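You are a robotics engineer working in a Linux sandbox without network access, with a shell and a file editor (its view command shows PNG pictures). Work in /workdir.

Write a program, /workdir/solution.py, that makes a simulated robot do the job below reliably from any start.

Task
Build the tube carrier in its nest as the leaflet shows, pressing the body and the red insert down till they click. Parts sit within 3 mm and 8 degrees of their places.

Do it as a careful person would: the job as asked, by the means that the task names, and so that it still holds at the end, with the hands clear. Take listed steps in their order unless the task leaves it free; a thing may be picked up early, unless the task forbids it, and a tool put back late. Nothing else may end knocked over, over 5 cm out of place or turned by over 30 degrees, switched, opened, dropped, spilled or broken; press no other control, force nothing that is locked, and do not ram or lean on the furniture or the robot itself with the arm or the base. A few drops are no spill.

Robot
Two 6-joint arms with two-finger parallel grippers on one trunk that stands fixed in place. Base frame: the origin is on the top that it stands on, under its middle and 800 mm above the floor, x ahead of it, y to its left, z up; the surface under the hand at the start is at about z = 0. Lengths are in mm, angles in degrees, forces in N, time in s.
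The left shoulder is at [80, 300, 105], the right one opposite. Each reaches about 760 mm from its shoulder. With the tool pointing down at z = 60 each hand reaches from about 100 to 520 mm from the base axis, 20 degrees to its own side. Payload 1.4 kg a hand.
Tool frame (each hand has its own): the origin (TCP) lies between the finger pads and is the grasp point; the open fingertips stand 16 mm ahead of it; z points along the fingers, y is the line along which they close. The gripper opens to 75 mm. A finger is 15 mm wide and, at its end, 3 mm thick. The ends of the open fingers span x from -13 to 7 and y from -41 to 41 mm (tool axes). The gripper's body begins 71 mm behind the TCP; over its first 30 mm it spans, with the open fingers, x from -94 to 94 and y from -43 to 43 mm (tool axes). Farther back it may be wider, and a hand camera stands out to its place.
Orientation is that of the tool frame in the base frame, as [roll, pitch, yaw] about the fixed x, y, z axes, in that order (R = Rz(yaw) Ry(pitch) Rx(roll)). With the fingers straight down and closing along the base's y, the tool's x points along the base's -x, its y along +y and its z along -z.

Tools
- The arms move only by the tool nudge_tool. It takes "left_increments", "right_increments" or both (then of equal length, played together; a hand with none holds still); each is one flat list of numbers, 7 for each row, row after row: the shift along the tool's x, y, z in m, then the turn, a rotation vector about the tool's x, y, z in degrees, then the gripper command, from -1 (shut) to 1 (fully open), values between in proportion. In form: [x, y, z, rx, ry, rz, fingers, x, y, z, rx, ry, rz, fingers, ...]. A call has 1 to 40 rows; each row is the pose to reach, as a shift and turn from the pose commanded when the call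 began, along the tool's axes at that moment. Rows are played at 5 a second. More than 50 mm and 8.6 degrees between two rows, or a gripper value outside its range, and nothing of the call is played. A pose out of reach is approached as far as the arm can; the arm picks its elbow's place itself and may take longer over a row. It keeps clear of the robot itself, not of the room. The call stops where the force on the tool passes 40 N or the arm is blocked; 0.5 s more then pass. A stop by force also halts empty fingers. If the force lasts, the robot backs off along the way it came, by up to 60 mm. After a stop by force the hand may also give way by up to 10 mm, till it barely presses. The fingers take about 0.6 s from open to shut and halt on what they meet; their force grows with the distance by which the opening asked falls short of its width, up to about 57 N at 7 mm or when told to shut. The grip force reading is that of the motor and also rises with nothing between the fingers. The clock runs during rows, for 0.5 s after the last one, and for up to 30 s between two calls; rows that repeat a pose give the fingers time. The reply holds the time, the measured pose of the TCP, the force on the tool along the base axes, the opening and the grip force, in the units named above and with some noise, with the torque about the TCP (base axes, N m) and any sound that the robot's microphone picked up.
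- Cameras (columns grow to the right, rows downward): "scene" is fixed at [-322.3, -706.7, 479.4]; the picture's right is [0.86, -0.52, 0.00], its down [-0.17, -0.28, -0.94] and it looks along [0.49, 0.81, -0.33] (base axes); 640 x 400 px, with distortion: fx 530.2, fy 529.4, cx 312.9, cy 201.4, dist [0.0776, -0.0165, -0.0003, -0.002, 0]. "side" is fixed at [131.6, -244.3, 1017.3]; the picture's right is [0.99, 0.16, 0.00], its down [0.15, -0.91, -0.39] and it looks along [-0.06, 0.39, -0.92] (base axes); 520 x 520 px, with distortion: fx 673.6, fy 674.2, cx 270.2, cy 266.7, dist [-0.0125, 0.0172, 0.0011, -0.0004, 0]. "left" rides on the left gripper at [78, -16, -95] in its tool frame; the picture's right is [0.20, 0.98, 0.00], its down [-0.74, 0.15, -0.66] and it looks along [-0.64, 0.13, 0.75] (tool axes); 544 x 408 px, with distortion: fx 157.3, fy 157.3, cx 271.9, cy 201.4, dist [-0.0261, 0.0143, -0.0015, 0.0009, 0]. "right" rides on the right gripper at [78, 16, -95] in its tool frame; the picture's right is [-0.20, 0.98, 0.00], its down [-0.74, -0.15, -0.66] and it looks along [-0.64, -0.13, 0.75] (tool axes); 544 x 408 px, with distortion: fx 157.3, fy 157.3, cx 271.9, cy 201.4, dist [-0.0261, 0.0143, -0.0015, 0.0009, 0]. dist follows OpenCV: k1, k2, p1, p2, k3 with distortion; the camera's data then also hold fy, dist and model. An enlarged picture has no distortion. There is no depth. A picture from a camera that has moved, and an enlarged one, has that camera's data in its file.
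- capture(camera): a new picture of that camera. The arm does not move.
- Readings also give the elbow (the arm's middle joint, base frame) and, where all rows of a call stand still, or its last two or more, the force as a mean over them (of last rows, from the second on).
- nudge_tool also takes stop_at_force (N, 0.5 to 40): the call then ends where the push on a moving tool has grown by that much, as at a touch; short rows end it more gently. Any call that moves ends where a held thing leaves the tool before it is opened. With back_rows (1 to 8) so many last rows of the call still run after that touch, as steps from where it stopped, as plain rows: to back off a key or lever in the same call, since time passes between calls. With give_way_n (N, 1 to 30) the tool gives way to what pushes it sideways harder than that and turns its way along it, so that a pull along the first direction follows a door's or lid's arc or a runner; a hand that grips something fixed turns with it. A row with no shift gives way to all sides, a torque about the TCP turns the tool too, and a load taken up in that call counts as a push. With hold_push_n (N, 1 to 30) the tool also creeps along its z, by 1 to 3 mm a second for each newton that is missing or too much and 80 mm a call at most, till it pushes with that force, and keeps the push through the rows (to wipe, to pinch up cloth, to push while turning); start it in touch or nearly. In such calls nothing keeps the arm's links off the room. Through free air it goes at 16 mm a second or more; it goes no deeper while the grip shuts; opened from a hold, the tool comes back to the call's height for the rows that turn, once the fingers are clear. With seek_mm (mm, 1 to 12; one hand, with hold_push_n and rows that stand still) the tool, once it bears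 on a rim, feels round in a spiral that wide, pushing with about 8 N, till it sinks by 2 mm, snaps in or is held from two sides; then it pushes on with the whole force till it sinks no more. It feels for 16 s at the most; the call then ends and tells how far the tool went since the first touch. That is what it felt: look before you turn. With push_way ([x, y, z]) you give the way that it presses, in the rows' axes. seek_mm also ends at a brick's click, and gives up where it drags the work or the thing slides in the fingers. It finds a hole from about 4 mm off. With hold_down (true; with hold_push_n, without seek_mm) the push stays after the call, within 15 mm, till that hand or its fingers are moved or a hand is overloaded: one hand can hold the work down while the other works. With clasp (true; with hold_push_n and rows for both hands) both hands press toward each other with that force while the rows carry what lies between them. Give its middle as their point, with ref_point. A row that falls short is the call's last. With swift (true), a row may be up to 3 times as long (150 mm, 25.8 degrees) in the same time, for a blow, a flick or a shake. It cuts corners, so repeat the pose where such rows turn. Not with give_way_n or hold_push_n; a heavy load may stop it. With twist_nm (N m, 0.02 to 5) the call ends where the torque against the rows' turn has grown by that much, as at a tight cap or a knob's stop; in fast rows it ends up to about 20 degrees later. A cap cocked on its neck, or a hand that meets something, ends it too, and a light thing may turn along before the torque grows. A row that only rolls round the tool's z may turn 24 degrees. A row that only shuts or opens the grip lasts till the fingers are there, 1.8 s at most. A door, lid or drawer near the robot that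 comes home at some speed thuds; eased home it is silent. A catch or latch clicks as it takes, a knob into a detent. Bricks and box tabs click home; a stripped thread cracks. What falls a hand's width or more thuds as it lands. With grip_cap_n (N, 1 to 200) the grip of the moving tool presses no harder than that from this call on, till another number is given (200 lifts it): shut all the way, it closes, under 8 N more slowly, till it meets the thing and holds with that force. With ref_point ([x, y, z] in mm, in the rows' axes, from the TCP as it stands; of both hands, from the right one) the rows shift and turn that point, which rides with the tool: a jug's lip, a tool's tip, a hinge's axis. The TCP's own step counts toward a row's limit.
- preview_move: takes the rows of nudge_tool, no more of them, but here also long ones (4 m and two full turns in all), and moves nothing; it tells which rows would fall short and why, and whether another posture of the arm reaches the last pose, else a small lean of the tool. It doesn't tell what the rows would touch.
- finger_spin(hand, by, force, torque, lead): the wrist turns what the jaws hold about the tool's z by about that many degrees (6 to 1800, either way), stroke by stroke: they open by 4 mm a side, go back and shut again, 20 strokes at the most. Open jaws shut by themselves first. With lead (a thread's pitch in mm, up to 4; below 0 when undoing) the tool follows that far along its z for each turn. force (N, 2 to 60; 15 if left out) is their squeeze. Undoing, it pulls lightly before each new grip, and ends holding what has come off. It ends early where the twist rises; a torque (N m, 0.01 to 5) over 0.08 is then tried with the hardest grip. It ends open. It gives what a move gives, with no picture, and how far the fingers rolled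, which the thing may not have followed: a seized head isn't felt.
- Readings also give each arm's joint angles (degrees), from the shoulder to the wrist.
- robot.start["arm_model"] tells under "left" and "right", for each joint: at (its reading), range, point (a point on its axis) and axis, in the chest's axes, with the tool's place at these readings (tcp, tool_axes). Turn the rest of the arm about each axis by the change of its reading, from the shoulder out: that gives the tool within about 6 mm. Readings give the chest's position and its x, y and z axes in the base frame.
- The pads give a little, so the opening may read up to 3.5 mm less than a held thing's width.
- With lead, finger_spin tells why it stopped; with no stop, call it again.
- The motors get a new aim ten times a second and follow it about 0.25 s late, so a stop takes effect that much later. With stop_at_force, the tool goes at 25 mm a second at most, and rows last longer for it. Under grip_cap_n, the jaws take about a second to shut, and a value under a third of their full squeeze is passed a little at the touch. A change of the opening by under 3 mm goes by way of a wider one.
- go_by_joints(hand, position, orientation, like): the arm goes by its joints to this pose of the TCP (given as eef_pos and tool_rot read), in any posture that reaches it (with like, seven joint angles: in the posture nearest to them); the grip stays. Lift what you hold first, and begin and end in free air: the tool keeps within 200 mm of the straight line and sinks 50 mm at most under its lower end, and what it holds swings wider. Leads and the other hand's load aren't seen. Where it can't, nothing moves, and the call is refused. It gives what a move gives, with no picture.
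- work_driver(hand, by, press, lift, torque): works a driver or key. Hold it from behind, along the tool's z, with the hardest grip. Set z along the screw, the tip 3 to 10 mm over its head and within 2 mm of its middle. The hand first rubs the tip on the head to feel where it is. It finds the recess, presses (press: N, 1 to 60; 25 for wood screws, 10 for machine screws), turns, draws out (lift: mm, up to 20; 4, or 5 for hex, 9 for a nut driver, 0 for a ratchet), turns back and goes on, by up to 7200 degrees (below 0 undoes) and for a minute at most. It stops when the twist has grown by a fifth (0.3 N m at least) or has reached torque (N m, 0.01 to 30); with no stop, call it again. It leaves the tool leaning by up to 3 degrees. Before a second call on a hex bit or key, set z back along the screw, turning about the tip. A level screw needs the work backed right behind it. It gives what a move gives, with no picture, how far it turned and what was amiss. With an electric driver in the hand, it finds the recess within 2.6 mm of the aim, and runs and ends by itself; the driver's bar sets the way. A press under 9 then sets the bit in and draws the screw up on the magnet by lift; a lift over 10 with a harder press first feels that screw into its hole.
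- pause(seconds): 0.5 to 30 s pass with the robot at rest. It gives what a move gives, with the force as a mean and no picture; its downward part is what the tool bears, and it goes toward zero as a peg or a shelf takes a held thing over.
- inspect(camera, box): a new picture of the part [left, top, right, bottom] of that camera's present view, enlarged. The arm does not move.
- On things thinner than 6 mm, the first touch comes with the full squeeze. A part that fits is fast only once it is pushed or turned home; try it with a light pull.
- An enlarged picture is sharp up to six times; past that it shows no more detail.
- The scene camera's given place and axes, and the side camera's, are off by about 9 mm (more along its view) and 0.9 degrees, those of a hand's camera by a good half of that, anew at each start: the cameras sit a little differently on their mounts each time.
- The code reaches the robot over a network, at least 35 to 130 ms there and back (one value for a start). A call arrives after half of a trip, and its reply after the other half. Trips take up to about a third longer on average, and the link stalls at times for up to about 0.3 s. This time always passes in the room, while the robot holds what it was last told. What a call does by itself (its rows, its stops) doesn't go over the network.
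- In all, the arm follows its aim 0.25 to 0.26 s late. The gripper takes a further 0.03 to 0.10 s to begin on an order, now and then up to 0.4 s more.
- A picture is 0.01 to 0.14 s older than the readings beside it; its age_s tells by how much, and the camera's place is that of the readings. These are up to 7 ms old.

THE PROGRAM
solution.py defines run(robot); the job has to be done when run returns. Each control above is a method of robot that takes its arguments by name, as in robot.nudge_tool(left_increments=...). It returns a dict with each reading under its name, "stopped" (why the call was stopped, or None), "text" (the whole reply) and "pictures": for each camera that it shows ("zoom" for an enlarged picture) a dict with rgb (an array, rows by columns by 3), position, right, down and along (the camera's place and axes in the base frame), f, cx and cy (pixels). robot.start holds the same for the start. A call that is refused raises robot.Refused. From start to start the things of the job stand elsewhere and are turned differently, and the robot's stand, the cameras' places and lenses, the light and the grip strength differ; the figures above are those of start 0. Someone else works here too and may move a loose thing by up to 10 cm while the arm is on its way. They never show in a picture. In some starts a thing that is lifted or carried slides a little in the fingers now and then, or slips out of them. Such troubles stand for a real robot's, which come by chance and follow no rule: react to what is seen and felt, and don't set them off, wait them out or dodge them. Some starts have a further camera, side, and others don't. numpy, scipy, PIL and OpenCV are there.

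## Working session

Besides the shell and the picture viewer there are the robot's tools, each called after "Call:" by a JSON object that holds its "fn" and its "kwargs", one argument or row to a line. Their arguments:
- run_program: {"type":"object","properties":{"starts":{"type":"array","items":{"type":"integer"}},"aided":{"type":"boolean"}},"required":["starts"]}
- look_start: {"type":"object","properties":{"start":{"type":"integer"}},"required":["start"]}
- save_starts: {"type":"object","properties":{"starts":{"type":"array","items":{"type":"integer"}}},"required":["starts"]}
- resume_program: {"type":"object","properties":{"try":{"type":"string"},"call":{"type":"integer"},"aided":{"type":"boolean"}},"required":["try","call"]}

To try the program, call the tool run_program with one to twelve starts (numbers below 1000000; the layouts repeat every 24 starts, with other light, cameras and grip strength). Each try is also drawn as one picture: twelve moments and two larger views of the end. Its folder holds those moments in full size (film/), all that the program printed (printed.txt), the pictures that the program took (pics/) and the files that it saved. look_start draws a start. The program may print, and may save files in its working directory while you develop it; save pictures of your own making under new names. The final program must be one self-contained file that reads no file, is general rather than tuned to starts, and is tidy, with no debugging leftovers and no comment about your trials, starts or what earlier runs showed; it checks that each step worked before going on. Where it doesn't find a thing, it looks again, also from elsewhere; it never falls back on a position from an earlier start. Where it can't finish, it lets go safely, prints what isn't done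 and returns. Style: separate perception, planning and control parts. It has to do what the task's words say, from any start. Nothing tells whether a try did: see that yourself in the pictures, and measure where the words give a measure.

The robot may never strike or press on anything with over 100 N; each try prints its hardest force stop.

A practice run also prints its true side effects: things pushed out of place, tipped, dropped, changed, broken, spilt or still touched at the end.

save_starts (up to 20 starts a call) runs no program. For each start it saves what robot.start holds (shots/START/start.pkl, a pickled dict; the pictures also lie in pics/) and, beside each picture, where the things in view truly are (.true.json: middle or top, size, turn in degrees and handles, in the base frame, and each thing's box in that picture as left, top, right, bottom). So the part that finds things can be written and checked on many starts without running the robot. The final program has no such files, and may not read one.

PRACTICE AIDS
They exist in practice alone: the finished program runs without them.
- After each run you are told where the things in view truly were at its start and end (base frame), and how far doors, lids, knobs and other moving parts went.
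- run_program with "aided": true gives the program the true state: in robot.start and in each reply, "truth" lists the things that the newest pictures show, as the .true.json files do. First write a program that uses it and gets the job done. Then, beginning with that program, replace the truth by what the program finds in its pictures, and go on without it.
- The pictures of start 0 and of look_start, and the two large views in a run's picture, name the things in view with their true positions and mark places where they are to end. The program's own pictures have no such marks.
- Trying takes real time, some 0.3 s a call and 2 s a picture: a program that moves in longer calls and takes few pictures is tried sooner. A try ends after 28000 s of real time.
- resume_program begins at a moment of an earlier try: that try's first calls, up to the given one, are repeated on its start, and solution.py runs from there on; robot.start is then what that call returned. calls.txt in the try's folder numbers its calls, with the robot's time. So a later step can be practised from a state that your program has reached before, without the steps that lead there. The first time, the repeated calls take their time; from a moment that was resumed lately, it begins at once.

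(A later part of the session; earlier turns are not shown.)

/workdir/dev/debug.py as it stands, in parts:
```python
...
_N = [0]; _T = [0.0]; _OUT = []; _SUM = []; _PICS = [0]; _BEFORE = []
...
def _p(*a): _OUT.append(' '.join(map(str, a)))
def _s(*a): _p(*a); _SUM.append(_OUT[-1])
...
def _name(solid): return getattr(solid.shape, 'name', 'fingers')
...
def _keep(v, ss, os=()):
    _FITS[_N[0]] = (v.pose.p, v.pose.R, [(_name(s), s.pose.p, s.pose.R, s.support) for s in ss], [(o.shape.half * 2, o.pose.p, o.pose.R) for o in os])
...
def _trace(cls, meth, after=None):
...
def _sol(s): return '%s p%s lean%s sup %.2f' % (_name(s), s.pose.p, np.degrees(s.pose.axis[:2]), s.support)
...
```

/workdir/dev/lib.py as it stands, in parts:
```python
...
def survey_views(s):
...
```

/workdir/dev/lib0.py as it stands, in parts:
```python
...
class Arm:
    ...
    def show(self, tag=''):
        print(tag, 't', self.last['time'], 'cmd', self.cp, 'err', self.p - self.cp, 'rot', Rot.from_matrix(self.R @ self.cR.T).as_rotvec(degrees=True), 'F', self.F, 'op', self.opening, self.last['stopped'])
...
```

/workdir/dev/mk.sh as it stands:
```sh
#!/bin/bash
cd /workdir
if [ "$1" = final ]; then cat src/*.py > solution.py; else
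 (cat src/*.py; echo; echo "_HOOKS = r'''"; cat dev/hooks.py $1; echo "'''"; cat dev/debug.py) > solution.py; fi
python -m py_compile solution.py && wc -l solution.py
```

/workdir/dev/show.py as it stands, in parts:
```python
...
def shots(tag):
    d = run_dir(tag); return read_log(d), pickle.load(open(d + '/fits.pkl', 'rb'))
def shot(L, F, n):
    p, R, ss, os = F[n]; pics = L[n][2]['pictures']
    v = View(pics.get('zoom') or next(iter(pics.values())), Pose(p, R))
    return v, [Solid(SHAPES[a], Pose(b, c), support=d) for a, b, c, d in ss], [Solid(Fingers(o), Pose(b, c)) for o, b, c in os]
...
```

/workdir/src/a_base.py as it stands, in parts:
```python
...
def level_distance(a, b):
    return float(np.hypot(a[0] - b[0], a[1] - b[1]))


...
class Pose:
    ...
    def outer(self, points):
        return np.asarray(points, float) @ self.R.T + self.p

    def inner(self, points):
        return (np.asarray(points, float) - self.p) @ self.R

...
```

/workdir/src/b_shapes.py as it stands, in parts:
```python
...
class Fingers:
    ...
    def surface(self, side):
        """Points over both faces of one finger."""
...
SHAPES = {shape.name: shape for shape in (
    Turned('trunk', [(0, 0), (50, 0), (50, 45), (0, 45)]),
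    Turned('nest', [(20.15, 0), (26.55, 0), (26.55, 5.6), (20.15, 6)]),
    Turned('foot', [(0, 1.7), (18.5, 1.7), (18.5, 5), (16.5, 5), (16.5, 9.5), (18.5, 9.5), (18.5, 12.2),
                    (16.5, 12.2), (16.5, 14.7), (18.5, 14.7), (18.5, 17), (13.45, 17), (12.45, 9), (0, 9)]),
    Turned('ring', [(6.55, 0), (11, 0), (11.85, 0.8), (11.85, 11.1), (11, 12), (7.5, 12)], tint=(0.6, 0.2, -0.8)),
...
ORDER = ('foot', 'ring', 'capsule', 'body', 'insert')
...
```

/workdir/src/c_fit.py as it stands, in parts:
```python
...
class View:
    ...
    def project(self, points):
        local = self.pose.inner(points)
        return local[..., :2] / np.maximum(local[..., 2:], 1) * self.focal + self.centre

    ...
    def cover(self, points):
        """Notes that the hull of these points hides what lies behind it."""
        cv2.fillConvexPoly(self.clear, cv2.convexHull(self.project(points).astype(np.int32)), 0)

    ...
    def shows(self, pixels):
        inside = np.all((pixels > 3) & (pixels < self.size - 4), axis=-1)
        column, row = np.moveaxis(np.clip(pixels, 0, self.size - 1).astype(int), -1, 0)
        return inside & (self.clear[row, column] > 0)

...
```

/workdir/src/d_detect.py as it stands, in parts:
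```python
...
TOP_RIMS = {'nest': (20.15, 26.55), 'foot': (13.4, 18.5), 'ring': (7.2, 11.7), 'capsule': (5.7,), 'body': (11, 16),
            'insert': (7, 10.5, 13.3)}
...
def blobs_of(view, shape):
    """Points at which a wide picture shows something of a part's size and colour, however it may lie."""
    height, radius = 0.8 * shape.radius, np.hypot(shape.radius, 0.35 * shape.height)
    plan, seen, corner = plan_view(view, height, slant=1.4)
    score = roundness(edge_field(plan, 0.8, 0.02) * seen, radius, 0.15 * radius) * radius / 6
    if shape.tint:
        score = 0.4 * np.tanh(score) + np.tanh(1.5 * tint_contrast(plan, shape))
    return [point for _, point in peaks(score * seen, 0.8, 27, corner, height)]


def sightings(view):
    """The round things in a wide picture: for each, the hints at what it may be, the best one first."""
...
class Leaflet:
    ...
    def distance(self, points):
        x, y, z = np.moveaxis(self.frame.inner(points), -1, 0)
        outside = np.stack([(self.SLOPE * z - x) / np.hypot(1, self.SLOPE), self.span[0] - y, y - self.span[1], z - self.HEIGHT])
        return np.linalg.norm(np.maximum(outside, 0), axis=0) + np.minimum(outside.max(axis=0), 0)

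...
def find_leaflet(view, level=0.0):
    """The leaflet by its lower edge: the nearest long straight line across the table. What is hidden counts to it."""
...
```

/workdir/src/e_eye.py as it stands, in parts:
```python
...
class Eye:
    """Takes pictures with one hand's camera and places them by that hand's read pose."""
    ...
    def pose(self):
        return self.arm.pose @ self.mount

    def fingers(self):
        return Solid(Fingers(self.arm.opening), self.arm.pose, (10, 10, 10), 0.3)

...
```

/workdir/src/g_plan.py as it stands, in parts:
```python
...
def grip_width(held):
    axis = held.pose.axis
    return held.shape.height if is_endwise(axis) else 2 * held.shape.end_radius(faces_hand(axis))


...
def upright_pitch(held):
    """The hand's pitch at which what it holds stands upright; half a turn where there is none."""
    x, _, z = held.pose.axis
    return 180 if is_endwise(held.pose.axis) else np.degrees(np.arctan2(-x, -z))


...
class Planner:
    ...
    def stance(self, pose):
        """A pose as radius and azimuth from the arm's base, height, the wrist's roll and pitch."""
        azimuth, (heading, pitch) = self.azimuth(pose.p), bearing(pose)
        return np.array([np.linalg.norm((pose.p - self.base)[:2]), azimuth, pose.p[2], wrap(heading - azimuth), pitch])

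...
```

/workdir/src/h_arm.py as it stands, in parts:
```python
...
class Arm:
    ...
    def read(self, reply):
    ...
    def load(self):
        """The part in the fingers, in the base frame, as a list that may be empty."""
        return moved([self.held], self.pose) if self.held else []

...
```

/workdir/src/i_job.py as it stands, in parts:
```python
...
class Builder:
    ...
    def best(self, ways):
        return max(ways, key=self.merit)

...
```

```bash
cd /workdir; export OMP_NUM_THREADS=1; cat > dev/an26.py <<'EOF'
exec(open('/workdir/dev/show.py').read().split("if __name__")[0])
for tag in ('018_start14', '018_start7'):
    L, F = shots(tag); T = {}; leaflet = None
    for n, (k, kw, r) in enumerate(L):
        for t in r.get('truth') or []: T[t['name'].split()[-1]] = t
        if k != 'capture' or n not in F: continue
        v, ss, os = shot(L, F, n)
        for b in (os[0].shape.surface(-1), os[0].shape.surface(1), Eye.PALM): v.cover(os[0].pose.outer(b))
        leaflet = leaflet or find_leaflet(v)
        for name in ORDER:
            t = T.get(name)
            if not t or not t['tilt'] or not v.shows(v.project(np.array(t['centre']))): continue
            B = [b for b in blobs_of(v, SHAPES[name]) if leaflet.distance(b) > -12]
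            d = [level_distance(b, t['centre']) for b in B]; i = int(np.argmin(d)) if B else -1
            print(tag[4:], n, name, t['tilt'], 'slant %.1f' % (level_distance(v.pose.p, t['centre']) / v.pose.p[2]), 'rank %d of %d' % (i, len(B)), B and 'd %.0f' % (d[i]))
EOF
time python dev/an26.py
cat > dev/an27.py <<'EOF'
exec(open('/workdir/dev/lib.py').read())
for s in range(24):
    T,views=survey_views(s)
    got={}; false=0
    for i,v in enumerate(views[:7]):
        for g in sightings(v):
            hit=[n for n in TOP_RIMS if n in T and level_distance(g[0].base,T[n]['centre'])<28]
            if not hit: false+=1
            for h in g:
                if h.name in T and level_distance(h.base,T[h.name]['centre'])<28 and h.score>g[0].score-.15: got.setdefault(h.name,i)
    print(s,got,false, [n for n in TOP_RIMS if n not in got])
EOF
time python dev/an27.py
```

```text
start14 47 foot 20 slant 0.5 rank 0 of 8 d 10
start14 51 foot 20 slant 0.3 rank 0 of 8 d 2
start14 55 foot 20 slant 0.5 rank 1 of 6 d 11
start14 59 foot 20 slant 0.4 rank 0 of 8 d 13
start14 91 foot 20 slant 0.8 rank 2 of 7 d 7
start14 91 ring 90 slant 0.8 rank 1 of 2 d 4
start14 95 ring 90 slant 0.6 rank 0 of 2 d 2
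start14 99 ring 90 slant 0.7 rank 0 of 1 d 121
start14 144 foot 20 slant 0.5 rank 3 of 6 d 6
start14 144 ring 90 slant 0.9 rank 1 of 2 d 7
start14 144 capsule 90 slant 0.7 rank 0 of 1 d 6
start14 148 foot 20 slant 0.1 rank 2 of 6 d 4
start14 148 ring 90 slant 1.0 rank 1 of 2 d 5
start14 148 capsule 90 slant 0.7 rank 0 of 1 d 3
start14 152 foot 20 slant 0.8 rank 1 of 5 d 7
start14 152 ring 90 slant 0.5 rank 0 of 2 d 13
start14 152 capsule 90 slant 0.4 rank 0 of 1 d 9
start14 156 ring 90 slant 1.0 rank 1 of 2 d 4
start14 156 capsule 90 slant 0.8 rank 0 of 1 d 7
start14 186 foot 20 slant 0.6 rank 1 of 8 d 4
start14 186 ring 90 slant 0.8 rank 1 of 2 d 6
start14 186 capsule 90 slant 0.7 rank 0 of 1 d 4
start14 186 body 90 slant 0.9 rank 4 of 8 d 14
start14 190 ring 90 slant 0.8 rank 1 of 2 d 3
start14 190 capsule 90 slant 0.5 rank 0 of 1 d 2
start14 190 body 90 slant 0.6 rank 2 of 6 d 9
start14 194 ring 90 slant 0.6 rank 1 of 2 d 11
start14 194 capsule 90 slant 0.6 rank 0 of 1 d 7
start14 194 body 90 slant 0.8 rank 1 of 5 d 45
start14 198 foot 20 slant 0.7 rank 2 of 5 d 7
start14 198 capsule 90 slant 0.9 rank 0 of 1 d 7
start14 198 body 90 slant 1.0 rank 3 of 4 d 20
start14 229 capsule 90 slant 0.8 rank 0 of 1 d 6
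start14 229 body 90 slant 1.0 rank 1 of 5 d 6
start14 229 insert 180 slant 0.1 rank 0 of 1 d 5
start14 233 ring 90 slant 0.4 rank 0 of 2 d 4
start14 233 capsule 90 slant 0.3 rank 0 of 1 d 6
start14 233 insert 180 slant 0.4 rank 0 of 1 d 2
start14 237 ring 90 slant 0.8 rank -1 of 0 []
start14 237 capsule 90 slant 0.9 rank 0 of 1 d 3
start14 237 body 90 slant 1.2 rank 0 of 8 d 12
start14 237 insert 180 slant 0.3 rank 0 of 1 d 5
start7 50 foot 180 slant 0.4 rank 1 of 6 d 8
start7 54 foot 180 slant 0.5 rank 2 of 7 d 4
start7 58 foot 180 slant 0.4 rank 2 of 6 d 7
start7 67 foot 180 slant 0.7 rank 1 of 4 d 27
start7 101 foot 180 slant 0.6 rank 1 of 6 d 12
start7 101 ring 90 slant 0.4 rank 0 of 2 d 2
start7 105 ring 90 slant 0.4 rank 0 of 1 d 22
start7 109 ring 90 slant 0.4 rank 0 of 1 d 36
start7 148 foot 180 slant 0.4 rank 2 of 9 d 6
start7 148 ring 90 slant 0.6 rank 1 of 2 d 12
start7 148 capsule 90 slant 1.0 rank 0 of 1 d 13
start7 152 foot 180 slant 0.2 rank 2 of 8 d 12
start7 152 ring 90 slant 0.8 rank 0 of 1 d 20
start7 152 capsule 90 slant 1.0 rank 0 of 1 d 11
start7 156 foot 180 slant 0.6 rank 2 of 6 d 4
start7 156 ring 90 slant 0.2 rank -1 of 0 []
start7 156 capsule 90 slant 0.6 rank 0 of 1 d 16
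start7 160 foot 180 slant 0.3 rank 2 of 8 d 7
start7 160 ring 90 slant 0.6 rank 1 of 2 d 15
start7 160 capsule 90 slant 1.0 rank 0 of 1 d 15
start7 194 foot 180 slant 0.5 rank 2 of 7 d 9
start7 194 ring 90 slant 0.5 rank 0 of 2 d 7
start7 194 capsule 90 slant 0.9 rank 0 of 1 d 7
start7 194 insert 78 slant 0.3 rank 0 of 2 d 9
start7 198 foot 180 slant 0.0 rank 3 of 10 d 16
start7 198 ring 90 slant 0.6 rank 0 of 2 d 2
start7 198 insert 78 slant 0.6 rank 0 of 1 d 4
start7 202 foot 180 slant 0.8 rank 2 of 6 d 5
start7 202 ring 90 slant 0.2 rank -1 of 0 []
start7 202 capsule 90 slant 0.7 rank 0 of 1 d 10
start7 202 insert 78 slant 0.2 rank 0 of 1 d 11
start7 206 foot 180 slant 0.6 rank 1 of 7 d 10
start7 206 ring 90 slant 0.6 rank 0 of 2 d 4
start7 206 capsule 90 slant 1.0 rank 0 of 1 d 10
start7 206 insert 78 slant 0.4 rank 0 of 2 d 5
start7 208 foot 180 slant 0.6 rank 1 of 7 d 10
start7 208 ring 90 slant 0.6 rank 0 of 2 d 4
start7 208 capsule 90 slant 1.0 rank 0 of 1 d 10
start7 208 insert 78 slant 0.4 rank 0 of 2 d 5
start7 212 foot 180 slant 0.7 rank 2 of 7 d 15
start7 212 ring 90 slant 0.5 rank 0 of 2 d 4
start7 212 insert 78 slant 0.4 rank 0 of 2 d 2
start7 216 foot 180 slant 0.5 rank 1 of 13 d 4
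start7 216 ring 90 slant 0.6 rank 0 of 2 d 11
start7 216 insert 78 slant 0.5 rank 0 of 1 d 12
start7 221 foot 180 slant 0.7 rank 0 of 9 d 13
start7 221 ring 90 slant 0.9 rank 0 of 2 d 27
start7 221 capsule 90 slant 1.3 rank 0 of 1 d 31
start7 221 insert 78 slant 0.8 rank 1 of 2 d 15
start7 224 foot 180 slant 0.3 rank 2 of 9 d 18
start7 224 capsule 90 slant 1.1 rank 0 of 1 d 30
start7 226 ring 90 slant 0.8 rank 0 of 1 d 26
start7 229 foot 180 slant 0.2 rank 1 of 8 d 16
start7 231 foot 180 slant 0.4 rank 1 of 7 d 11
start7 231 ring 90 slant 0.6 rank 0 of 2 d 1
start7 231 capsule 90 slant 0.9 rank 0 of 1 d 10
start7 231 insert 78 slant 0.4 rank 0 of 2 d 4
start7 236 foot 180 slant 0.6 rank 1 of 10 d 4
start7 236 ring 90 slant 0.9 rank 0 of 2 d 17
start7 236 insert 78 slant 0.8 rank 0 of 1 d 18
start7 239 foot 180 slant 0.6 rank 1 of 9 d 25
start7 239 capsule 90 slant 1.5 rank -1 of 0 []
start7 241 foot 180 slant 0.6 rank 2 of 6 d 11
start7 241 ring 90 slant 0.1 rank -1 of 0 []
start7 241 capsule 90 slant 0.6 rank 0 of 1 d 6
start7 241 insert 78 slant 0.1 rank 0 of 1 d 13
start7 245 foot 180 slant 1.1 rank 1 of 11 d 22
start7 245 ring 90 slant 0.8 rank 0 of 1 d 13
start7 245 capsule 90 slant 1.2 rank -1 of 0 []
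start7 245 insert 78 slant 0.6 rank 0 of 2 d 11
0 {'insert': 0, 'foot': 2, 'ring': 3, 'capsule': 3, 'body': 4} 20 ['nest']
1 {'ring': 0, 'insert': 0, 'foot': 3, 'body': 5} 26 ['nest', 'capsule']
2 {'foot': 0, 'insert': 0, 'ring': 3, 'body': 3, 'capsule': 3} 15 ['nest']
3 {'ring': 2, 'foot': 2, 'body': 3} 36 ['nest', 'capsule', 'insert']
4 {'insert': 0, 'body': 0, 'ring': 3, 'capsule': 3, 'foot': 4} 16 ['nest']
5 {'foot': 0, 'ring': 0, 'capsule': 0, 'body': 2, 'insert': 2} 16 ['nest']
6 {'body': 2, 'insert': 3, 'capsule': 3, 'foot': 4, 'ring': 5} 21 ['nest']
7 {'insert': 0, 'body': 0, 'foot': 2, 'ring': 3, 'capsule': 3} 12 ['nest']
8 {'body': 0, 'ring': 0, 'foot': 0, 'insert': 3, 'capsule': 3} 19 ['nest']
9 {'body': 0, 'capsule': 0, 'foot': 0, 'insert': 3, 'ring': 3} 17 ['nest']
10 {'foot': 0, 'insert': 3, 'capsule': 3, 'body': 3, 'ring': 5} 17 ['nest']
11 {'ring': 0, 'insert': 0, 'body': 3, 'capsule': 3, 'foot': 3} 11 ['nest']
12 {'foot': 0, 'body': 0, 'capsule': 2, 'insert': 3, 'ring': 3} 12 ['nest']
13 {'foot': 0, 'body': 2, 'insert': 3, 'capsule': 4, 'ring': 4} 17 ['nest']
14 {'insert': 0, 'body': 0, 'ring': 3, 'capsule': 3, 'foot': 3} 19 ['nest']
15 {'body': 0, 'insert': 0, 'foot': 0, 'capsule': 0, 'ring': 3} 19 ['nest']
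16 {'foot': 0, 'ring': 0, 'body': 1, 'insert': 2, 'capsule': 2} 14 ['nest']
17 {'insert': 0, 'ring': 3, 'capsule': 3, 'foot': 3, 'body': 3} 15 ['nest']
18 {'body': 0, 'foot': 0, 'capsule': 2, 'insert': 4} 16 ['nest', 'ring']
19 {'capsule': 0, 'insert': 0, 'foot': 0, 'body': 0, 'ring': 2} 15 ['nest']
20 {'capsule': 0, 'foot': 0, 'ring': 2, 'body': 3, 'insert': 4} 22 ['nest']
21 {'body': 0, 'insert': 0, 'capsule': 0, 'ring': 0, 'foot': 3} 16 ['nest']
22 {'ring': 0, 'body': 0, 'insert': 2, 'foot': 3, 'capsule': 4} 12 ['nest']
23 {'foot': 3, 'ring': 3, 'capsule': 3, 'insert': 3, 'body': 3} 12 ['nest']
real	0m34.321s
user	0m30.156s
sys	0m4.581s

real	7m55.537s
user	7m32.604s
sys	0m19.437s
```

```bash
cd /workdir; cat > dev/hooks.py <<'EOF'
for m in ('survey', 'get_over', 'pick', 'place', 'grip', 'put_in', 'set_down', 'recover', 'withdraw', 'fetch', 'find', 'add'):
    if hasattr(Builder, m): _trace(Builder, m)
_trace(Bench, 'refresh', lambda b, r, e, n: _p('  refreshed trunk', _sol(b.trunk), 'clutter', [_sol(c) for c in b.clutter], 'leaflet', b.leaflet and b.leaflet.frame.p))
_trace(Eye, 'calibrate', lambda e, r: _p('  mount', e.mount.p, 'trust %.2f' % e.trust))
_V = [None]
_trace(Eye, 'zoom', lambda e, r, *a: _V.__setitem__(0, r))
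_trace(Eye, 'wide', lambda e, r: _keep(r, [], [e.fingers()]))
def _ident(e, r, hints):
    _keep(_V[0], [r] if r else [], [e.fingers()])
    _p('  #%d identify' % _N[0], [(h.name, round(h.score, 2)) for h in hints], hints[0].base, '->', r and _sol(r))
_trace(Eye, 'identify', _ident)
def _recog(e, r, shape, middle, doubt, known):
    _keep(_V[0], [r], [e.fingers()])
    _p('  #%d recognise near' % _N[0], middle, '->', _sol(r), 'axis', r.pose.axis * 10, 'mid', r.middle, 'ev %.0f' % r.evidence)
_trace(Eye, 'recognise', _recog)
def _look(e, r, solids, doubt, beside=()):
    _keep(_V[0], list(r) + e.arm.load(), [e.fingers()])
    t = '  #%d look ' % _N[0]
    if r: t += _sol(r[0]) + ''.join(' | %s %s %.2f' % (_name(s), r[0].pose.inner(s.pose.p), s.support) for s in r[1:])
    if r and _name(r[0]) != 'nest': t += ' in tool %s' % e.arm.pose.inner(r[0].pose.p)
    if e.arm.held:
        t += ' || held ' + _sol(e.arm.held)
        if r: w = e.arm.load()[0].pose; t += ' at %s lean %s' % (r[0].pose.inner(w.p), np.degrees(w.axis @ r[0].pose.R)[:2])
    _p(t)
_trace(Eye, 'look', _look)
_trace(Builder, 'ways_to_part', lambda b, r, n: _p('  way', b.arm.planner.stance(b.best(r).hover), 'clear %.0f merit %.0f open %.0f' % (b.best(r).clearance, b.best(r).merit, b.best(r).opening)) if r else _p('  no way'))
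_trace(Bench, 'check_seat', lambda b, r, e, n: r or _s('#%d check_seat %s False' % (_N[0], n)))
_trace(Arm, 'shut_on', lambda a, r, part: _p('  shut', r, 'op %.1f want %.1f' % (a.opening, grip_width(part)), r and 'upright pitch %.0f' % upright_pitch(a.held)))
EOF
sed -i 's/peaks(score \* seen, 0.8, 27, corner, height)/peaks(score * seen, 0.7, 27, corner, height)/' src/d_detect.py
dev/mk.sh
```

```text
1666 solution.py
```

Call:
{"fn": "run_program", "kwargs": {
  "starts": [12,13,15,16],
  "aided": true
}}

```text
start 12: the program ran to its end; ended at 255 s after 242 calls; force stops 0; side effects: none; picture: runs/019_start12/film.png
truly, at the start (base frame, mm): ribbed carrier foot middle [188.0, 382.0, 9.0], turned -91.0 degrees; brass ballast ring middle [77.0, 151.0, 6.0], turned -34.0 degrees; blue chip capsule middle [242.0, 22.0, 6.0], turned -39.0 degrees; numbered carrier body middle [268.0, 267.0, 15.0], turned 68.0 degrees; red funnel insert middle [143.0, 221.0, 14.0], turned 56.0 degrees; blue plug middle [377.0, -293.0, 7.0], turned -90.0 degrees; red plug middle [377.0, -227.0, 7.0], turned -90.0 degrees; carrier leaflet middle [449.0, 320.0, 133.0], turned -90.0 degrees; red plug middle [377.0, -163.0, 7.0], turned -90.0 degrees; red lead middle [250.0, -195.0, 3.0]; green plug middle [377.0, -97.0, 7.0], turned -90.0 degrees; green plug middle [377.0, -33.0, 7.0], turned -90.0 degrees; green lead middle [250.0, -65.0, 3.0]
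truly, at the end (base frame, mm): ribbed carrier foot middle [182.0, 151.0, 15.0], turned 158.0 degrees; brass ballast ring middle [182.0, 151.0, 21.0], turned -38.0 degrees; numbered carrier body middle [182.0, 151.0, 38.0], turned 87.0 degrees; red funnel insert middle [182.0, 151.0, 46.0], turned 11.0 degrees; blue plug middle [377.0, -293.0, 7.0], turned -90.0 degrees; red plug middle [377.0, -227.0, 7.0], turned -90.0 degrees; red plug middle [377.0, -163.0, 7.0], turned -90.0 degrees; carrier leaflet middle [449.0, 320.0, 133.0], turned -90.0 degrees; red lead middle [250.0, -195.0, 3.0]; green plug middle [377.0, -97.0, 7.0], turned -90.0 degrees; green plug middle [377.0, -33.0, 7.0], turned -90.0 degrees; green lead middle [250.0, -65.0, 3.0]
#184 snap
#231 snap
END calls 242 pics 88 t 254 real 491 cpu 73 mem 201

start 13: the program ran to its end; ended at 481 s after 372 calls; force stops 0; side effects: none; picture: runs/019_start13/film.png
truly, at the start (base frame, mm): ribbed carrier foot middle [221.0, 174.0, 9.0], turned 178.0 degrees; brass ballast ring middle [50.0, 174.0, 6.0], turned -54.0 degrees; blue chip capsule middle [0.0, 138.0, 6.0], turned 61.0 degrees; numbered carrier body middle [290.0, 19.0, 15.0], turned -60.0 degrees; red funnel insert middle [104.0, 75.0, 14.0], turned -82.0 degrees; carrier leaflet middle [387.0, 344.0, 133.0], turned -94.0 degrees; red plug middle [377.0, -327.0, 7.0], turned -90.0 degrees; red plug middle [377.0, -263.0, 7.0], turned -90.0 degrees; blue plug middle [377.0, -393.0, 7.0], turned -90.0 degrees; green plug middle [377.0, -197.0, 7.0], turned -90.0 degrees; red lead middle [250.0, -295.0, 3.0]; green plug middle [377.0, -133.0, 7.0], turned -90.0 degrees; green lead middle [250.0, -165.0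, 3.0]
truly, at the end (base frame, mm): ribbed carrier foot middle [183.0, 50.0, 15.0], turned -120.0 degrees; brass ballast ring middle [50.0, 174.0, 6.0], turned -54.0 degrees; blue chip capsule middle [0.0, 138.0, 6.0], turned 61.0 degrees; numbered carrier body middle [290.0, 19.0, 15.0], turned -60.0 degrees; red funnel insert middle [104.0, 75.0, 14.0], turned -82.0 degrees; red plug middle [377.0, -327.0, 7.0], turned -90.0 degrees; red plug middle [377.0, -263.0, 7.0], turned -90.0 degrees; blue plug middle [377.0, -393.0, 7.0], turned -90.0 degrees; green plug middle [377.0, -197.0, 7.0], turned -90.0 degrees; carrier leaflet middle [387.0, 344.0, 133.0], turned -94.0 degrees; red lead middle [250.0, -295.0, 3.0]; green plug middle [377.0, -133.0, 7.0], turned -90.0 degrees; green lead middle [250.0, -165.0, 3.0]
Not put in: ring, capsule, body, insert (the fingers met something at the ring).
eet the robot's body; short by 18.0 mm an
#361 row 1 (row 1: the arm would meet the robot's body; short by 18.0 mm an
#362 row 1 (row 1: the arm would meet the robot's body; short by 18.0 mm an
#364 row 1 (row 1: the arm would meet the robot's body; short by 20.0 mm an
#365 row 1 (row 1: the arm would meet the robot's body; short by 19.0 mm an
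#366 row 1 (row 1: the arm would meet the robot's body; short by 19.0 mm an
#368 row 2 (row 2: the arm would meet the robot's body; short by 4.0 mm and
#369 !! grip: the fingers met something at the ring
#369 !! add: the fingers met something at the ring
END calls 372 pics 138 t 481 real 854 cpu 214 mem 202

start 15: the program ran to its end; ended at 682 s after 490 calls; force stops 0; side effects: none; picture: runs/019_start15/film.png
truly, at the start (base frame, mm): ribbed carrier foot middle [289.0, 200.0, 9.0], turned -156.0 degrees; brass ballast ring middle [165.0, 242.0, 6.0], turned 101.0 degrees; blue chip capsule middle [315.0, 129.0, 6.0], turned 68.0 degrees; numbered carrier body middle [294.0, 80.0, 15.0], turned -175.0 degrees; red funnel insert middle [272.0, 139.0, 14.0], turned 42.0 degrees; blue plug middle [377.0, -293.0, 7.0], turned -90.0 degrees; red plug middle [377.0, -227.0, 7.0], turned -90.0 degrees; carrier leaflet middle [471.0, 269.0, 133.0], turned -83.0 degrees; red plug middle [377.0, -163.0, 7.0], turned -90.0 degrees; red lead middle [250.0, -195.0, 3.0]; green plug middle [377.0, -97.0, 7.0], turned -90.0 degrees; green plug middle [377.0, -33.0, 7.0], turned -90.0 degrees; green lead middle [250.0, -65.0, 3.0]
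truly, at the end (base frame, mm): ribbed carrier foot middle [184.0, 150.0, 15.0], turned 95.0 degrees; brass ballast ring middle [185.0, 150.0, 21.0], turned 45.0 degrees; blue chip capsule middle [186.0, 150.0, 21.0], turned 145.0 degrees; numbered carrier body middle [240.0, 187.0, 16.0], turned 111.0 degrees; red funnel insert middle [100.0, 229.0, 12.0], turned 20.0 degrees; blue plug middle [377.0, -293.0, 7.0], turned -90.0 degrees; red plug middle [377.0, -227.0, 7.0], turned -90.0 degrees; red plug middle [377.0, -163.0, 7.0], turned -90.0 degrees; red lead middle [250.0, -195.0, 3.0]; carrier leaflet middle [471.0, 269.0, 133.0], turned -83.0 degrees; green plug middle [377.0, -97.0, 7.0], turned -90.0 degrees; green plug middle [377.0, -33.0, 7.0], turned -90.0 degrees; green lead middle [250.0, -65.0, 3.0]
Not put in: insert (there is no room to grip the insert).
ol changed by as muc
#442 pop
#445 row 1 (row 1: the arm would meet the robot's body; short by 8.0 mm and
#447 !! put_in: the nest is not as expected
#449 stopped in row 1 (left hand): the arm was blocked (hand on something o
#453 !! put_in: the nest is not as expected
#456 !! put_in: the nest is not as expected
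#459 stopped in row 20 (left hand): the force on the tool changed by as muc
#480 !! get_over: there is no room to grip the insert
#484 !! get_over: there is no room to grip the insert
#488 !! get_over: there is no room to grip the insert
#488 !! add: there is no room to grip the insert
END calls 490 pics 198 t 682 real 1342 cpu 309 mem 184

start 16: the program ran to its end; ended at 241 s after 239 calls; force stops 0; side effects: none; picture: runs/019_start16/film.png
truly, at the start (base frame, mm): ribbed carrier foot middle [130.0, 439.0, 9.0], turned -89.0 degrees; brass ballast ring middle [167.0, 502.0, 6.0], turned 157.0 degrees; blue chip capsule middle [277.0, 194.0, 6.0], turned 92.0 degrees; numbered carrier body middle [259.0, 308.0, 15.0], turned -85.0 degrees; red funnel insert middle [226.0, 162.0, 14.0], turned 109.0 degrees; blue plug middle [377.0, -193.0, 7.0], turned -90.0 degrees; red plug middle [377.0, -127.0, 7.0], turned -90.0 degrees; red plug middle [377.0, -63.0, 7.0], turned -90.0 degrees; red lead middle [250.0, -95.0, 3.0]; green plug middle [377.0, 3.0, 7.0], turned -90.0 degrees; carrier leaflet middle [449.0, 475.0, 133.0], turned -84.0 degrees; green plug middle [377.0, 67.0, 7.0], turned -90.0 degrees; green lead middle [250.0, 35.0, 3.0]
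truly, at the end (base frame, mm): ribbed carrier foot middle [183.0, 250.0, 15.0], turned -169.0 degrees; brass ballast ring middle [183.0, 250.0, 21.0], turned 109.0 degrees; blue chip capsule middle [183.0, 250.0, 21.0], turned 114.0 degrees; numbered carrier body middle [183.0, 250.0, 38.0], turned -70.0 degrees; red funnel insert middle [183.0, 250.0, 46.0], turned 155.0 degrees; blue plug middle [377.0, -193.0, 7.0], turned -90.0 degrees; red plug middle [377.0, -127.0, 7.0], turned -90.0 degrees; green lead middle [250.0, 35.0, 3.0]; red plug middle [377.0, -63.0, 7.0], turned -90.0 degrees; red lead middle [250.0, -95.0, 3.0]; green plug middle [377.0, 67.0, 7.0], turned -90.0 degrees; green plug middle [377.0, 3.0, 7.0], turned -90.0 degrees
#181 snap
#227 snap
END calls 239 pics 88 t 240 real 440 cpu 53 mem 194
```

```bash
cd /workdir; grep -v truth runs/019_start13/trace.txt | awk '/== add ring/{f=1} f' | cut -c1-260 | head -70
```

```text
== add ring #61 t67
== find nest #61 t67
== survey  #61 t67
== fetch ring #61 t67
== pick ring #61 t67
== get_over ring #61 t67
== find ring #61 t67
== survey  #61 t67
  way [122.3 -92.4 105.   40.   -0.3] clear 31 merit 17 open 40
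   #62 t70 l n7 d[170.2 -57.3  -2.2] g40  -> p[ 55.5 175.3 106.5] F[ 0.9 -0.4  0.7] op40.0 
  #64 look ring p[ 56.4 176.1   4. ] lean[-1.4  0.4] sup 0.74 in tool [  0.5  -0.8 102.5]
  #65 identify [('insert', 0.67), ('ring', 0.63)] [117.  77.   0.] -> None
  #66 identify [('capsule', 0.88)] [  6. 138.   0.] -> capsule p[  7.  139.2   1.6] lean[-1.2 -1.1] sup 0.68
  refreshed trunk trunk p[0. 0. 0.] lean[0. 0.] sup 0.00 clutter [] leaflet [289.6 284.8   4.9]
  way [124.1 -91.7 105.   40.1   1.2] clear 31 merit 17 open 40
   #67 t74 l n1 d[0.1 0.8 1.5] g40  -> p[ 55.6 177.4 105.2] F[-0.7 -0.9  1.3] op40.0 
== grip  #67 t74
  #68 look ring p[ 57.2 175.3   3.4] lean[-1.4  0.7] sup 0.72 in tool [ -0.9  -1.2 101.8]
   #69 t76 l n3 d[-0.4 -1.  53.8] g40  -> p[ 54.9 176.5  76. ] F[ 0.2  0.8 -1.2] op40.0 {'left hand out of reach, approached as far as the arm can': "row 2 (row 2: the arm would meet the robot's body; short by 6.0 mm and 0.0 degrees)"}
   #70 t77 l n2 d[-0.6  0.  24.6] g40  -> p[ 55.1 176.5  75.8] F[-0.4 -0.4  0.1] op40.0 {'left hand out of reach, approached as far as the arm can': "row 1 (row 1: the arm would meet the robot's body; short by 12.0 mm and 0.0 degrees)"}
   #71 t78 l n2 d[-0.6 -0.1 24.4] g40  -> p[ 55.1 176.5  75.8] F[ 0.6  0.5 -0.3] op40.0 {'left hand out of reach, approached as far as the arm can': "row 1 (row 1: the arm would meet the robot's body; short by 12.0 mm and 0.0 degrees)"}
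  #72 look ring p[ 55.5 175.1   3.5] lean[-1.5  0. ] sup 0.66 in tool [ 0.1 -1.3 72.3]
   #73 t79 l n2 d[-0.1 -1.  37.3] g40  -> p[ 55.1 176.6  75.7] F[ 0.8 -0.2 -0.1] op40.0 {'left hand out of reach, approached as far as the arm can': "row 1 (row 1: the arm would meet the robot's body; short by 18.0 mm and 0.0 degrees)"}
   #74 t80 l n2 d[-0.1 -1.1 37.2] g40  -> p[ 55.1 176.6  75.7] F[-0.1  1.2  0.4] op40.0 {'left hand out of reach, approached as far as the arm can': "row 1 (row 1: the arm would meet the robot's body; short by 19.0 mm and 0.0 degrees)"}
   #75 t81 l n2 d[-0.1 -1.1 37.2] g40  -> p[ 55.1 176.6  75.7] F[ 0.1 -0.1 -0.1] op40.0 {'left hand out of reach, approached as far as the arm can': "row 1 (row 1: the arm would meet the robot's body; short by 19.0 mm and 0.0 degrees)"}
  #76 look ring p[ 55.5 175.3   3.5] lean[-1.5 -0.1] sup 0.63 in tool [ 0.1 -1.2 72.2]
   #77 t82 l n2 d[-0.  -1.  39.7] g40  -> p[ 55.1 176.6  75.7] F[ 0.4 -0.3  0.1] op40.0 {'left hand out of reach, approached as far as the arm can': "row 1 (row 1: the arm would meet the robot's body; short by 20.0 mm and 0.0 degrees)"}
   #78 t83 l n2 d[-0.  -1.  39.7] g40  -> p[ 55.1 176.6  75.7] F[0.4 0.1 0.1] op40.0 {'left hand out of reach, approached as far as the arm can': "row 1 (row 1: the arm would meet the robot's body; short by 19.0 mm and 0.0 degrees)"}
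   #79 t84 l n2 d[-0.  -1.  39.7] g40  -> p[ 55.1 176.6  75.7] F[-0.1  0.6  0. ] op40.0 {'left hand out of reach, approached as far as the arm can': "row 1 (row 1: the arm would meet the robot's body; short by 20.0 mm and 0.0 degrees)"}
  #80 look ring p[ 55.6 175.2   3.5] lean[-1.5  0. ] sup 0.65 in tool [-0.  -1.3 72.2]
   #81 t85 l n3 d[-0.1 -1.  40.7] g40  -> p[ 55.1 176.6  75.7] F[-0.2  1.3  1.3] op40.0 {'left hand out of reach, approached as far as the arm can': "row 1 (row 1: the arm would meet the robot's body; short by 14.0 mm and 0.0 degrees)"}
   #82 t86 l n3 d[-0.1 -1.  40.7] g40  -> p[ 55.1 176.6  75.7] F[ 1.1  0.4 -0.3] op40.0 {'left hand out of reach, approached as far as the arm can': "row 1 (row 1: the arm would meet the robot's body; short by 14.0 mm and 0.0 degrees)"}
   #83 t86 l n3 d[-0.1 -1.1 40.7] g40  -> p[ 55.1 176.6  75.7] F[-0.3 -0.2 -0.4] op40.0 {'left hand out of reach, approached as far as the arm can': "row 1 (row 1: the arm would meet the robot's body; short by 14.0 mm and 0.0 degrees)"}
  #84 look ring p[ 55.7 175.2   3.5] lean[-1.5  0. ] sup 0.64 in tool [-0.1 -1.3 72.2]
   #85 t88 l n3 d[-0.1 -1.1 41.7] g40  -> p[ 55.1 176.7  75.7] F[-0.1  0.1  0.1] op40.0 {'left hand out of reach, approached as far as the arm can': "row 1 (row 1: the arm would meet the robot's body; short by 14.0 mm and 0.0 degrees)"}
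   #86 t88 l n3 d[-0.2 -1.1 41.7] g40  -> p[ 55.1 176.7  75.6] F[0.5 0.1 0.4] op40.0 {'left hand out of reach, approached as far as the arm can': "row 1 (row 1: the arm would meet the robot's body; short by 14.0 mm and 0.0 degrees)"}
   #87 t89 l n3 d[-0.2 -1.1 41.6] g40  -> p[ 55.1 176.7  75.6] F[0.4 0.5 0.6] op40.0 {'left hand out of reach, approached as far as the arm can': "row 1 (row 1: the arm would meet the robot's body; short by 14.0 mm and 0.0 degrees)"}
  #88 look ring p[ 55.7 175.3   3.4] lean[-1.6 -0. ] sup 0.64 in tool [-0.1 -1.3 72.2]
   #89 t91 l n3 d[-0.1 -1.1 41.7] g40  -> p[ 55.1 176.7  75.6] F[-0.4  0.1  0. ] op40.0 {'left hand out of reach, approached as far as the arm can': "row 1 (row 1: the arm would meet the robot's body; short by 14.0 mm and 0.0 degrees)"}
   #90 t91 l n3 d[-0.1 -1.1 41.7] g40  -> p[ 55.1 176.7  75.6] F[ 0.5 -0.9  0.4] op40.0 {'left hand out of reach, approached as far as the arm can': "row 1 (row 1: the arm would meet the robot's body; short by 14.0 mm and 0.0 degrees)"}
   #91 t92 l n3 d[-0.1 -1.1 41.7] g40  -> p[ 55.1 176.7  75.6] F[-0.1  0.1 -0.4] op40.0 {'left hand out of reach, approached as far as the arm can': "row 1 (row 1: the arm would meet the robot's body; short by 14.0 mm and 0.0 degrees)"}
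  #92 look ring p[ 55.7 175.2   3.5] lean[-1.6  0. ] sup 0.66 in tool [-0.1 -1.3 72.1]
   #93 t94 l n3 d[-0.1 -1.1 41.6] g40  -> p[ 55.1 176.7  75.6] F[-0.2  0.1  0.2] op40.0 {'left hand out of reach, approached as far as the arm can': "row 1 (row 1: the arm would meet the robot's body; short by 14.0 mm and 0.0 degrees)"}
   #94 t94 l n3 d[-0.1 -1.1 41.6] g40  -> p[ 55.  176.7  75.6] F[0.  0.  0.8] op40.0 {'left hand out of reach, approached as far as the arm can': "row 1 (row 1: the arm would meet the robot's body; short by 14.0 mm and 0.0 degrees)"}
   #95 t95 l n3 d[-0.2 -1.  41.6] g40  -> p[ 55.  176.7  75.6] F[0.6 0.1 0. ] op40.0 {'left hand out of reach, approached as far as the arm can': "row 1 (row 1: the arm would meet the robot's body; short by 14.0 mm and 0.0 degrees)"}
  #96 look ring p[ 55.6 175.2   3.5] lean[-1.5 -0. ] sup 0.64 in tool [-0.1 -1.3 72.1]
   #97 t97 l n26 d[-0.6 -1.3 50.1] g40 feel -> p[ 55.  176.7  75.6] F[1.6 0.7 0.7] op40.0 {'left hand out of reach, approached as far as the arm can': "row 2 (row 2: the arm would meet the robot's body; short by 4.0 mm and 0.0 degrees)"}
  #98 look ring p[ 55.6 175.2   3.5] lean[-1.6 -0. ] sup 0.64 in tool [-0.2 -1.4 72.1]
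#98 !! grip: the fingers met something at the ring
== recover  #98 t97
   #99 t98 l n2 d[-0. -0.  0.] g52  -> p[ 55.2 176.7  75.4] F[ 0.  -0.3  0. ] op52.1 
   #100 t100 l n2 d[ -0.6   0.3 -29.6] g52  -> p[ 55.5 177.7 102.8] F[ 0.2 -0.1 -0.7] op52.1 
== find nest #100 t100
== survey  #100 t100
== fetch ring #100 t100
== pick ring #100 t100
== get_over ring #100 t100
== find ring #100 t100
== survey  #100 t100
  way [125.1 -92.5 105.  -59.5  -1.4] clear 16 merit 13 open 40
   #101 t106 l n20 d[-1.6 -2.4 -2.2] g40  -> p[ 54.9 172.8 107.2] F[ 0.1 -0.3  0.2] op40.0 
  #103 recognise near [ 55.4 175.2   9.5] -> ring p[ 60.  173.2   6.3] lean[-0.9  1.2] sup 0.78 axis [-0.2  0.2 10. ] mid [ 59.9 173.4  12.3] ev 26
  #104 identify [('body', 0.62), ('foot', 0.57)] [116.  97.   0.] -> None
  #105 identify [('capsule', 0.82)] [  8. 135.   0.] -> capsule p[ 10.3 135.1   5. ] lean[-3.7 -0.8] sup 0.81
  #106 identify [('body', 0.93), ('insert', 0.92), ('ring', 0.91), ('foot', 0.9)] [114.  70.   0.] -> insert p[115.4  75.9  10. ] lean[-1.2  1.6] sup 0.86
  refreshed trunk trunk p[0. 0. 0.] lean[0. 0.] sup 0.00 clutter [] leaflet [289.6 284.8   4.9]
  way [126.5 -90.3 105.  -59.6  -0.2] clear 17 merit 13 open 40
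   #107 t116 l n1 d[4.  1.5 2.3] g40  -> p[ 58.9 174.8 105.4] F[-0.5  0.2  1.1] op40.0 
== grip  #107 t116
  #108 look ring p[ 60.3 172.8   6. ] lean[-1.4  1.5] sup 0.74 in tool [-0.5 -0.3 99.4]
```

```bash
cd /workdir; grep -n -E '^==|!!|snap|pop|stopped|False' runs/019_start15/trace.txt | cut -c1-220 | tail -90
```

```text
736:== find nest #316 t370
737:== survey  #316 t370
738:== fetch insert #316 t370
739:== pick insert #316 t370
740:== get_over insert #316 t370
741:== find insert #316 t370
742:== survey  #316 t370
755:== grip  #321 t389
793:== place insert #339 t405
796:== put_in insert #340 t407
825:   #355 t424 l n1 d[0.  0.1 4. ] g0  -> p[186.  158.4  73.8] F[-0.1 -0.5  3.7] op25.6 {'heard': 'snap'}
831:   #358 t426 l n1 d[0.  0.1 4. ] g0  -> p[185.3 159.   72.9] F[ 1.  -1.2 13.7] op25.6 {'heard': 'pop'}
853:== recover  #368 t435
856:== find nest #369 t436
857:== survey  #369 t436
858:== fetch insert #369 t436
859:== pick insert #369 t436
860:== get_over insert #369 t436
861:== find insert #369 t436
862:== survey  #369 t436
876:== find insert #375 t446
877:== survey  #375 t446
896:== grip  #383 t490
936:== place insert #402 t506
939:== put_in insert #403 t508
950:#408 !! put_in: the nest is not as expected
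951:== recover  #408 t513
954:== set_down  #409 t516
959:   #412 t524 l n28 d[ 0.4  0.4 55. ] g0 feel -> p[265.2 255.7  49.4] F[-0.5 -0.7 -0.7] op25.4 {'stopped': "stopped in row 12 (left hand): the force on the tool changed by as much as was asked; the commanded pose now 
965:== find nest #414 t527
966:== survey  #414 t527
967:== fetch insert #414 t527
968:== pick insert #414 t527
969:== get_over insert #414 t527
970:== find insert #414 t527
971:== survey  #414 t527
984:== grip  #419 t538
1024:== place insert #438 t554
1027:== put_in insert #439 t556
1032:   #442 t560 l n5 d[-3.3 11.3 85.6] g0  -> p[243.6 144.5  37.3] F[ 3.3 -1.2  9.2] op25.9 {'heard': 'pop'}
1044:#447 !! put_in: the nest is not as expected
1045:== recover  #447 t564
1048:   #449 t567 l n1 d[-14.8   1.   -9.2] g0  -> p[241.9 151.8  51.5] F[1.5 0.  1.3] op25.8 {'stopped': 'stopped in row 1 (left hand): the arm was blocked (hand on something outside); the commanded pose is now the meas
1052:== find nest #450 t568
1053:== survey  #450 t568
1054:== fetch insert #450 t568
1055:== place insert #450 t568
1058:== put_in insert #451 t570
1063:#453 !! put_in: the nest is not as expected
1064:== recover  #453 t570
1065:== find nest #453 t570
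1066:== survey  #453 t570
1067:== fetch insert #453 t570
1068:== place insert #453 t570
1071:== put_in insert #454 t579
1076:#456 !! put_in: the nest is not as expected
1077:== recover  #456 t579
1078:== set_down  #456 t579
1083:   #459 t592 l n28 d[ 0.8  0.1 55. ] g0 feel -> p[164.2 119.2  36.6] F[ 0.6  0.4 -0.1] op25.8 {'stopped': "stopped in row 20 (left hand): the force on the tool changed by as much as was asked; the commanded pose now
1089:== find nest #461 t594
1090:== survey  #461 t594
1091:== fetch insert #461 t594
1092:== pick insert #461 t594
1093:== get_over insert #461 t594
1094:== find insert #461 t594
1095:== survey  #461 t594
1105:== find insert #465 t596
1106:== survey  #465 t596
1138:#480 !! get_over: there is no room to grip the insert
1139:== recover  #480 t642
1142:== find nest #481 t654
1143:== survey  #481 t654
1144:== fetch insert #481 t654
1145:== pick insert #481 t654
1146:== get_over insert #481 t654
1147:== find insert #481 t654
1148:== survey  #481 t654
1156:#484 !! get_over: there is no room to grip the insert
1157:== recover  #484 t654
1160:== find nest #485 t667
1161:== survey  #485 t667
1162:== fetch insert #485 t667
1163:== pick insert #485 t667
1164:== get_over insert #485 t667
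1165:== find insert #485 t667
1166:== survey  #485 t667
1174:#488 !! get_over: there is no room to grip the insert
1175:#488 !! add: there is no room to grip the insert
1176:== withdraw  #488 t667
1177:== recover  #488 t667
```

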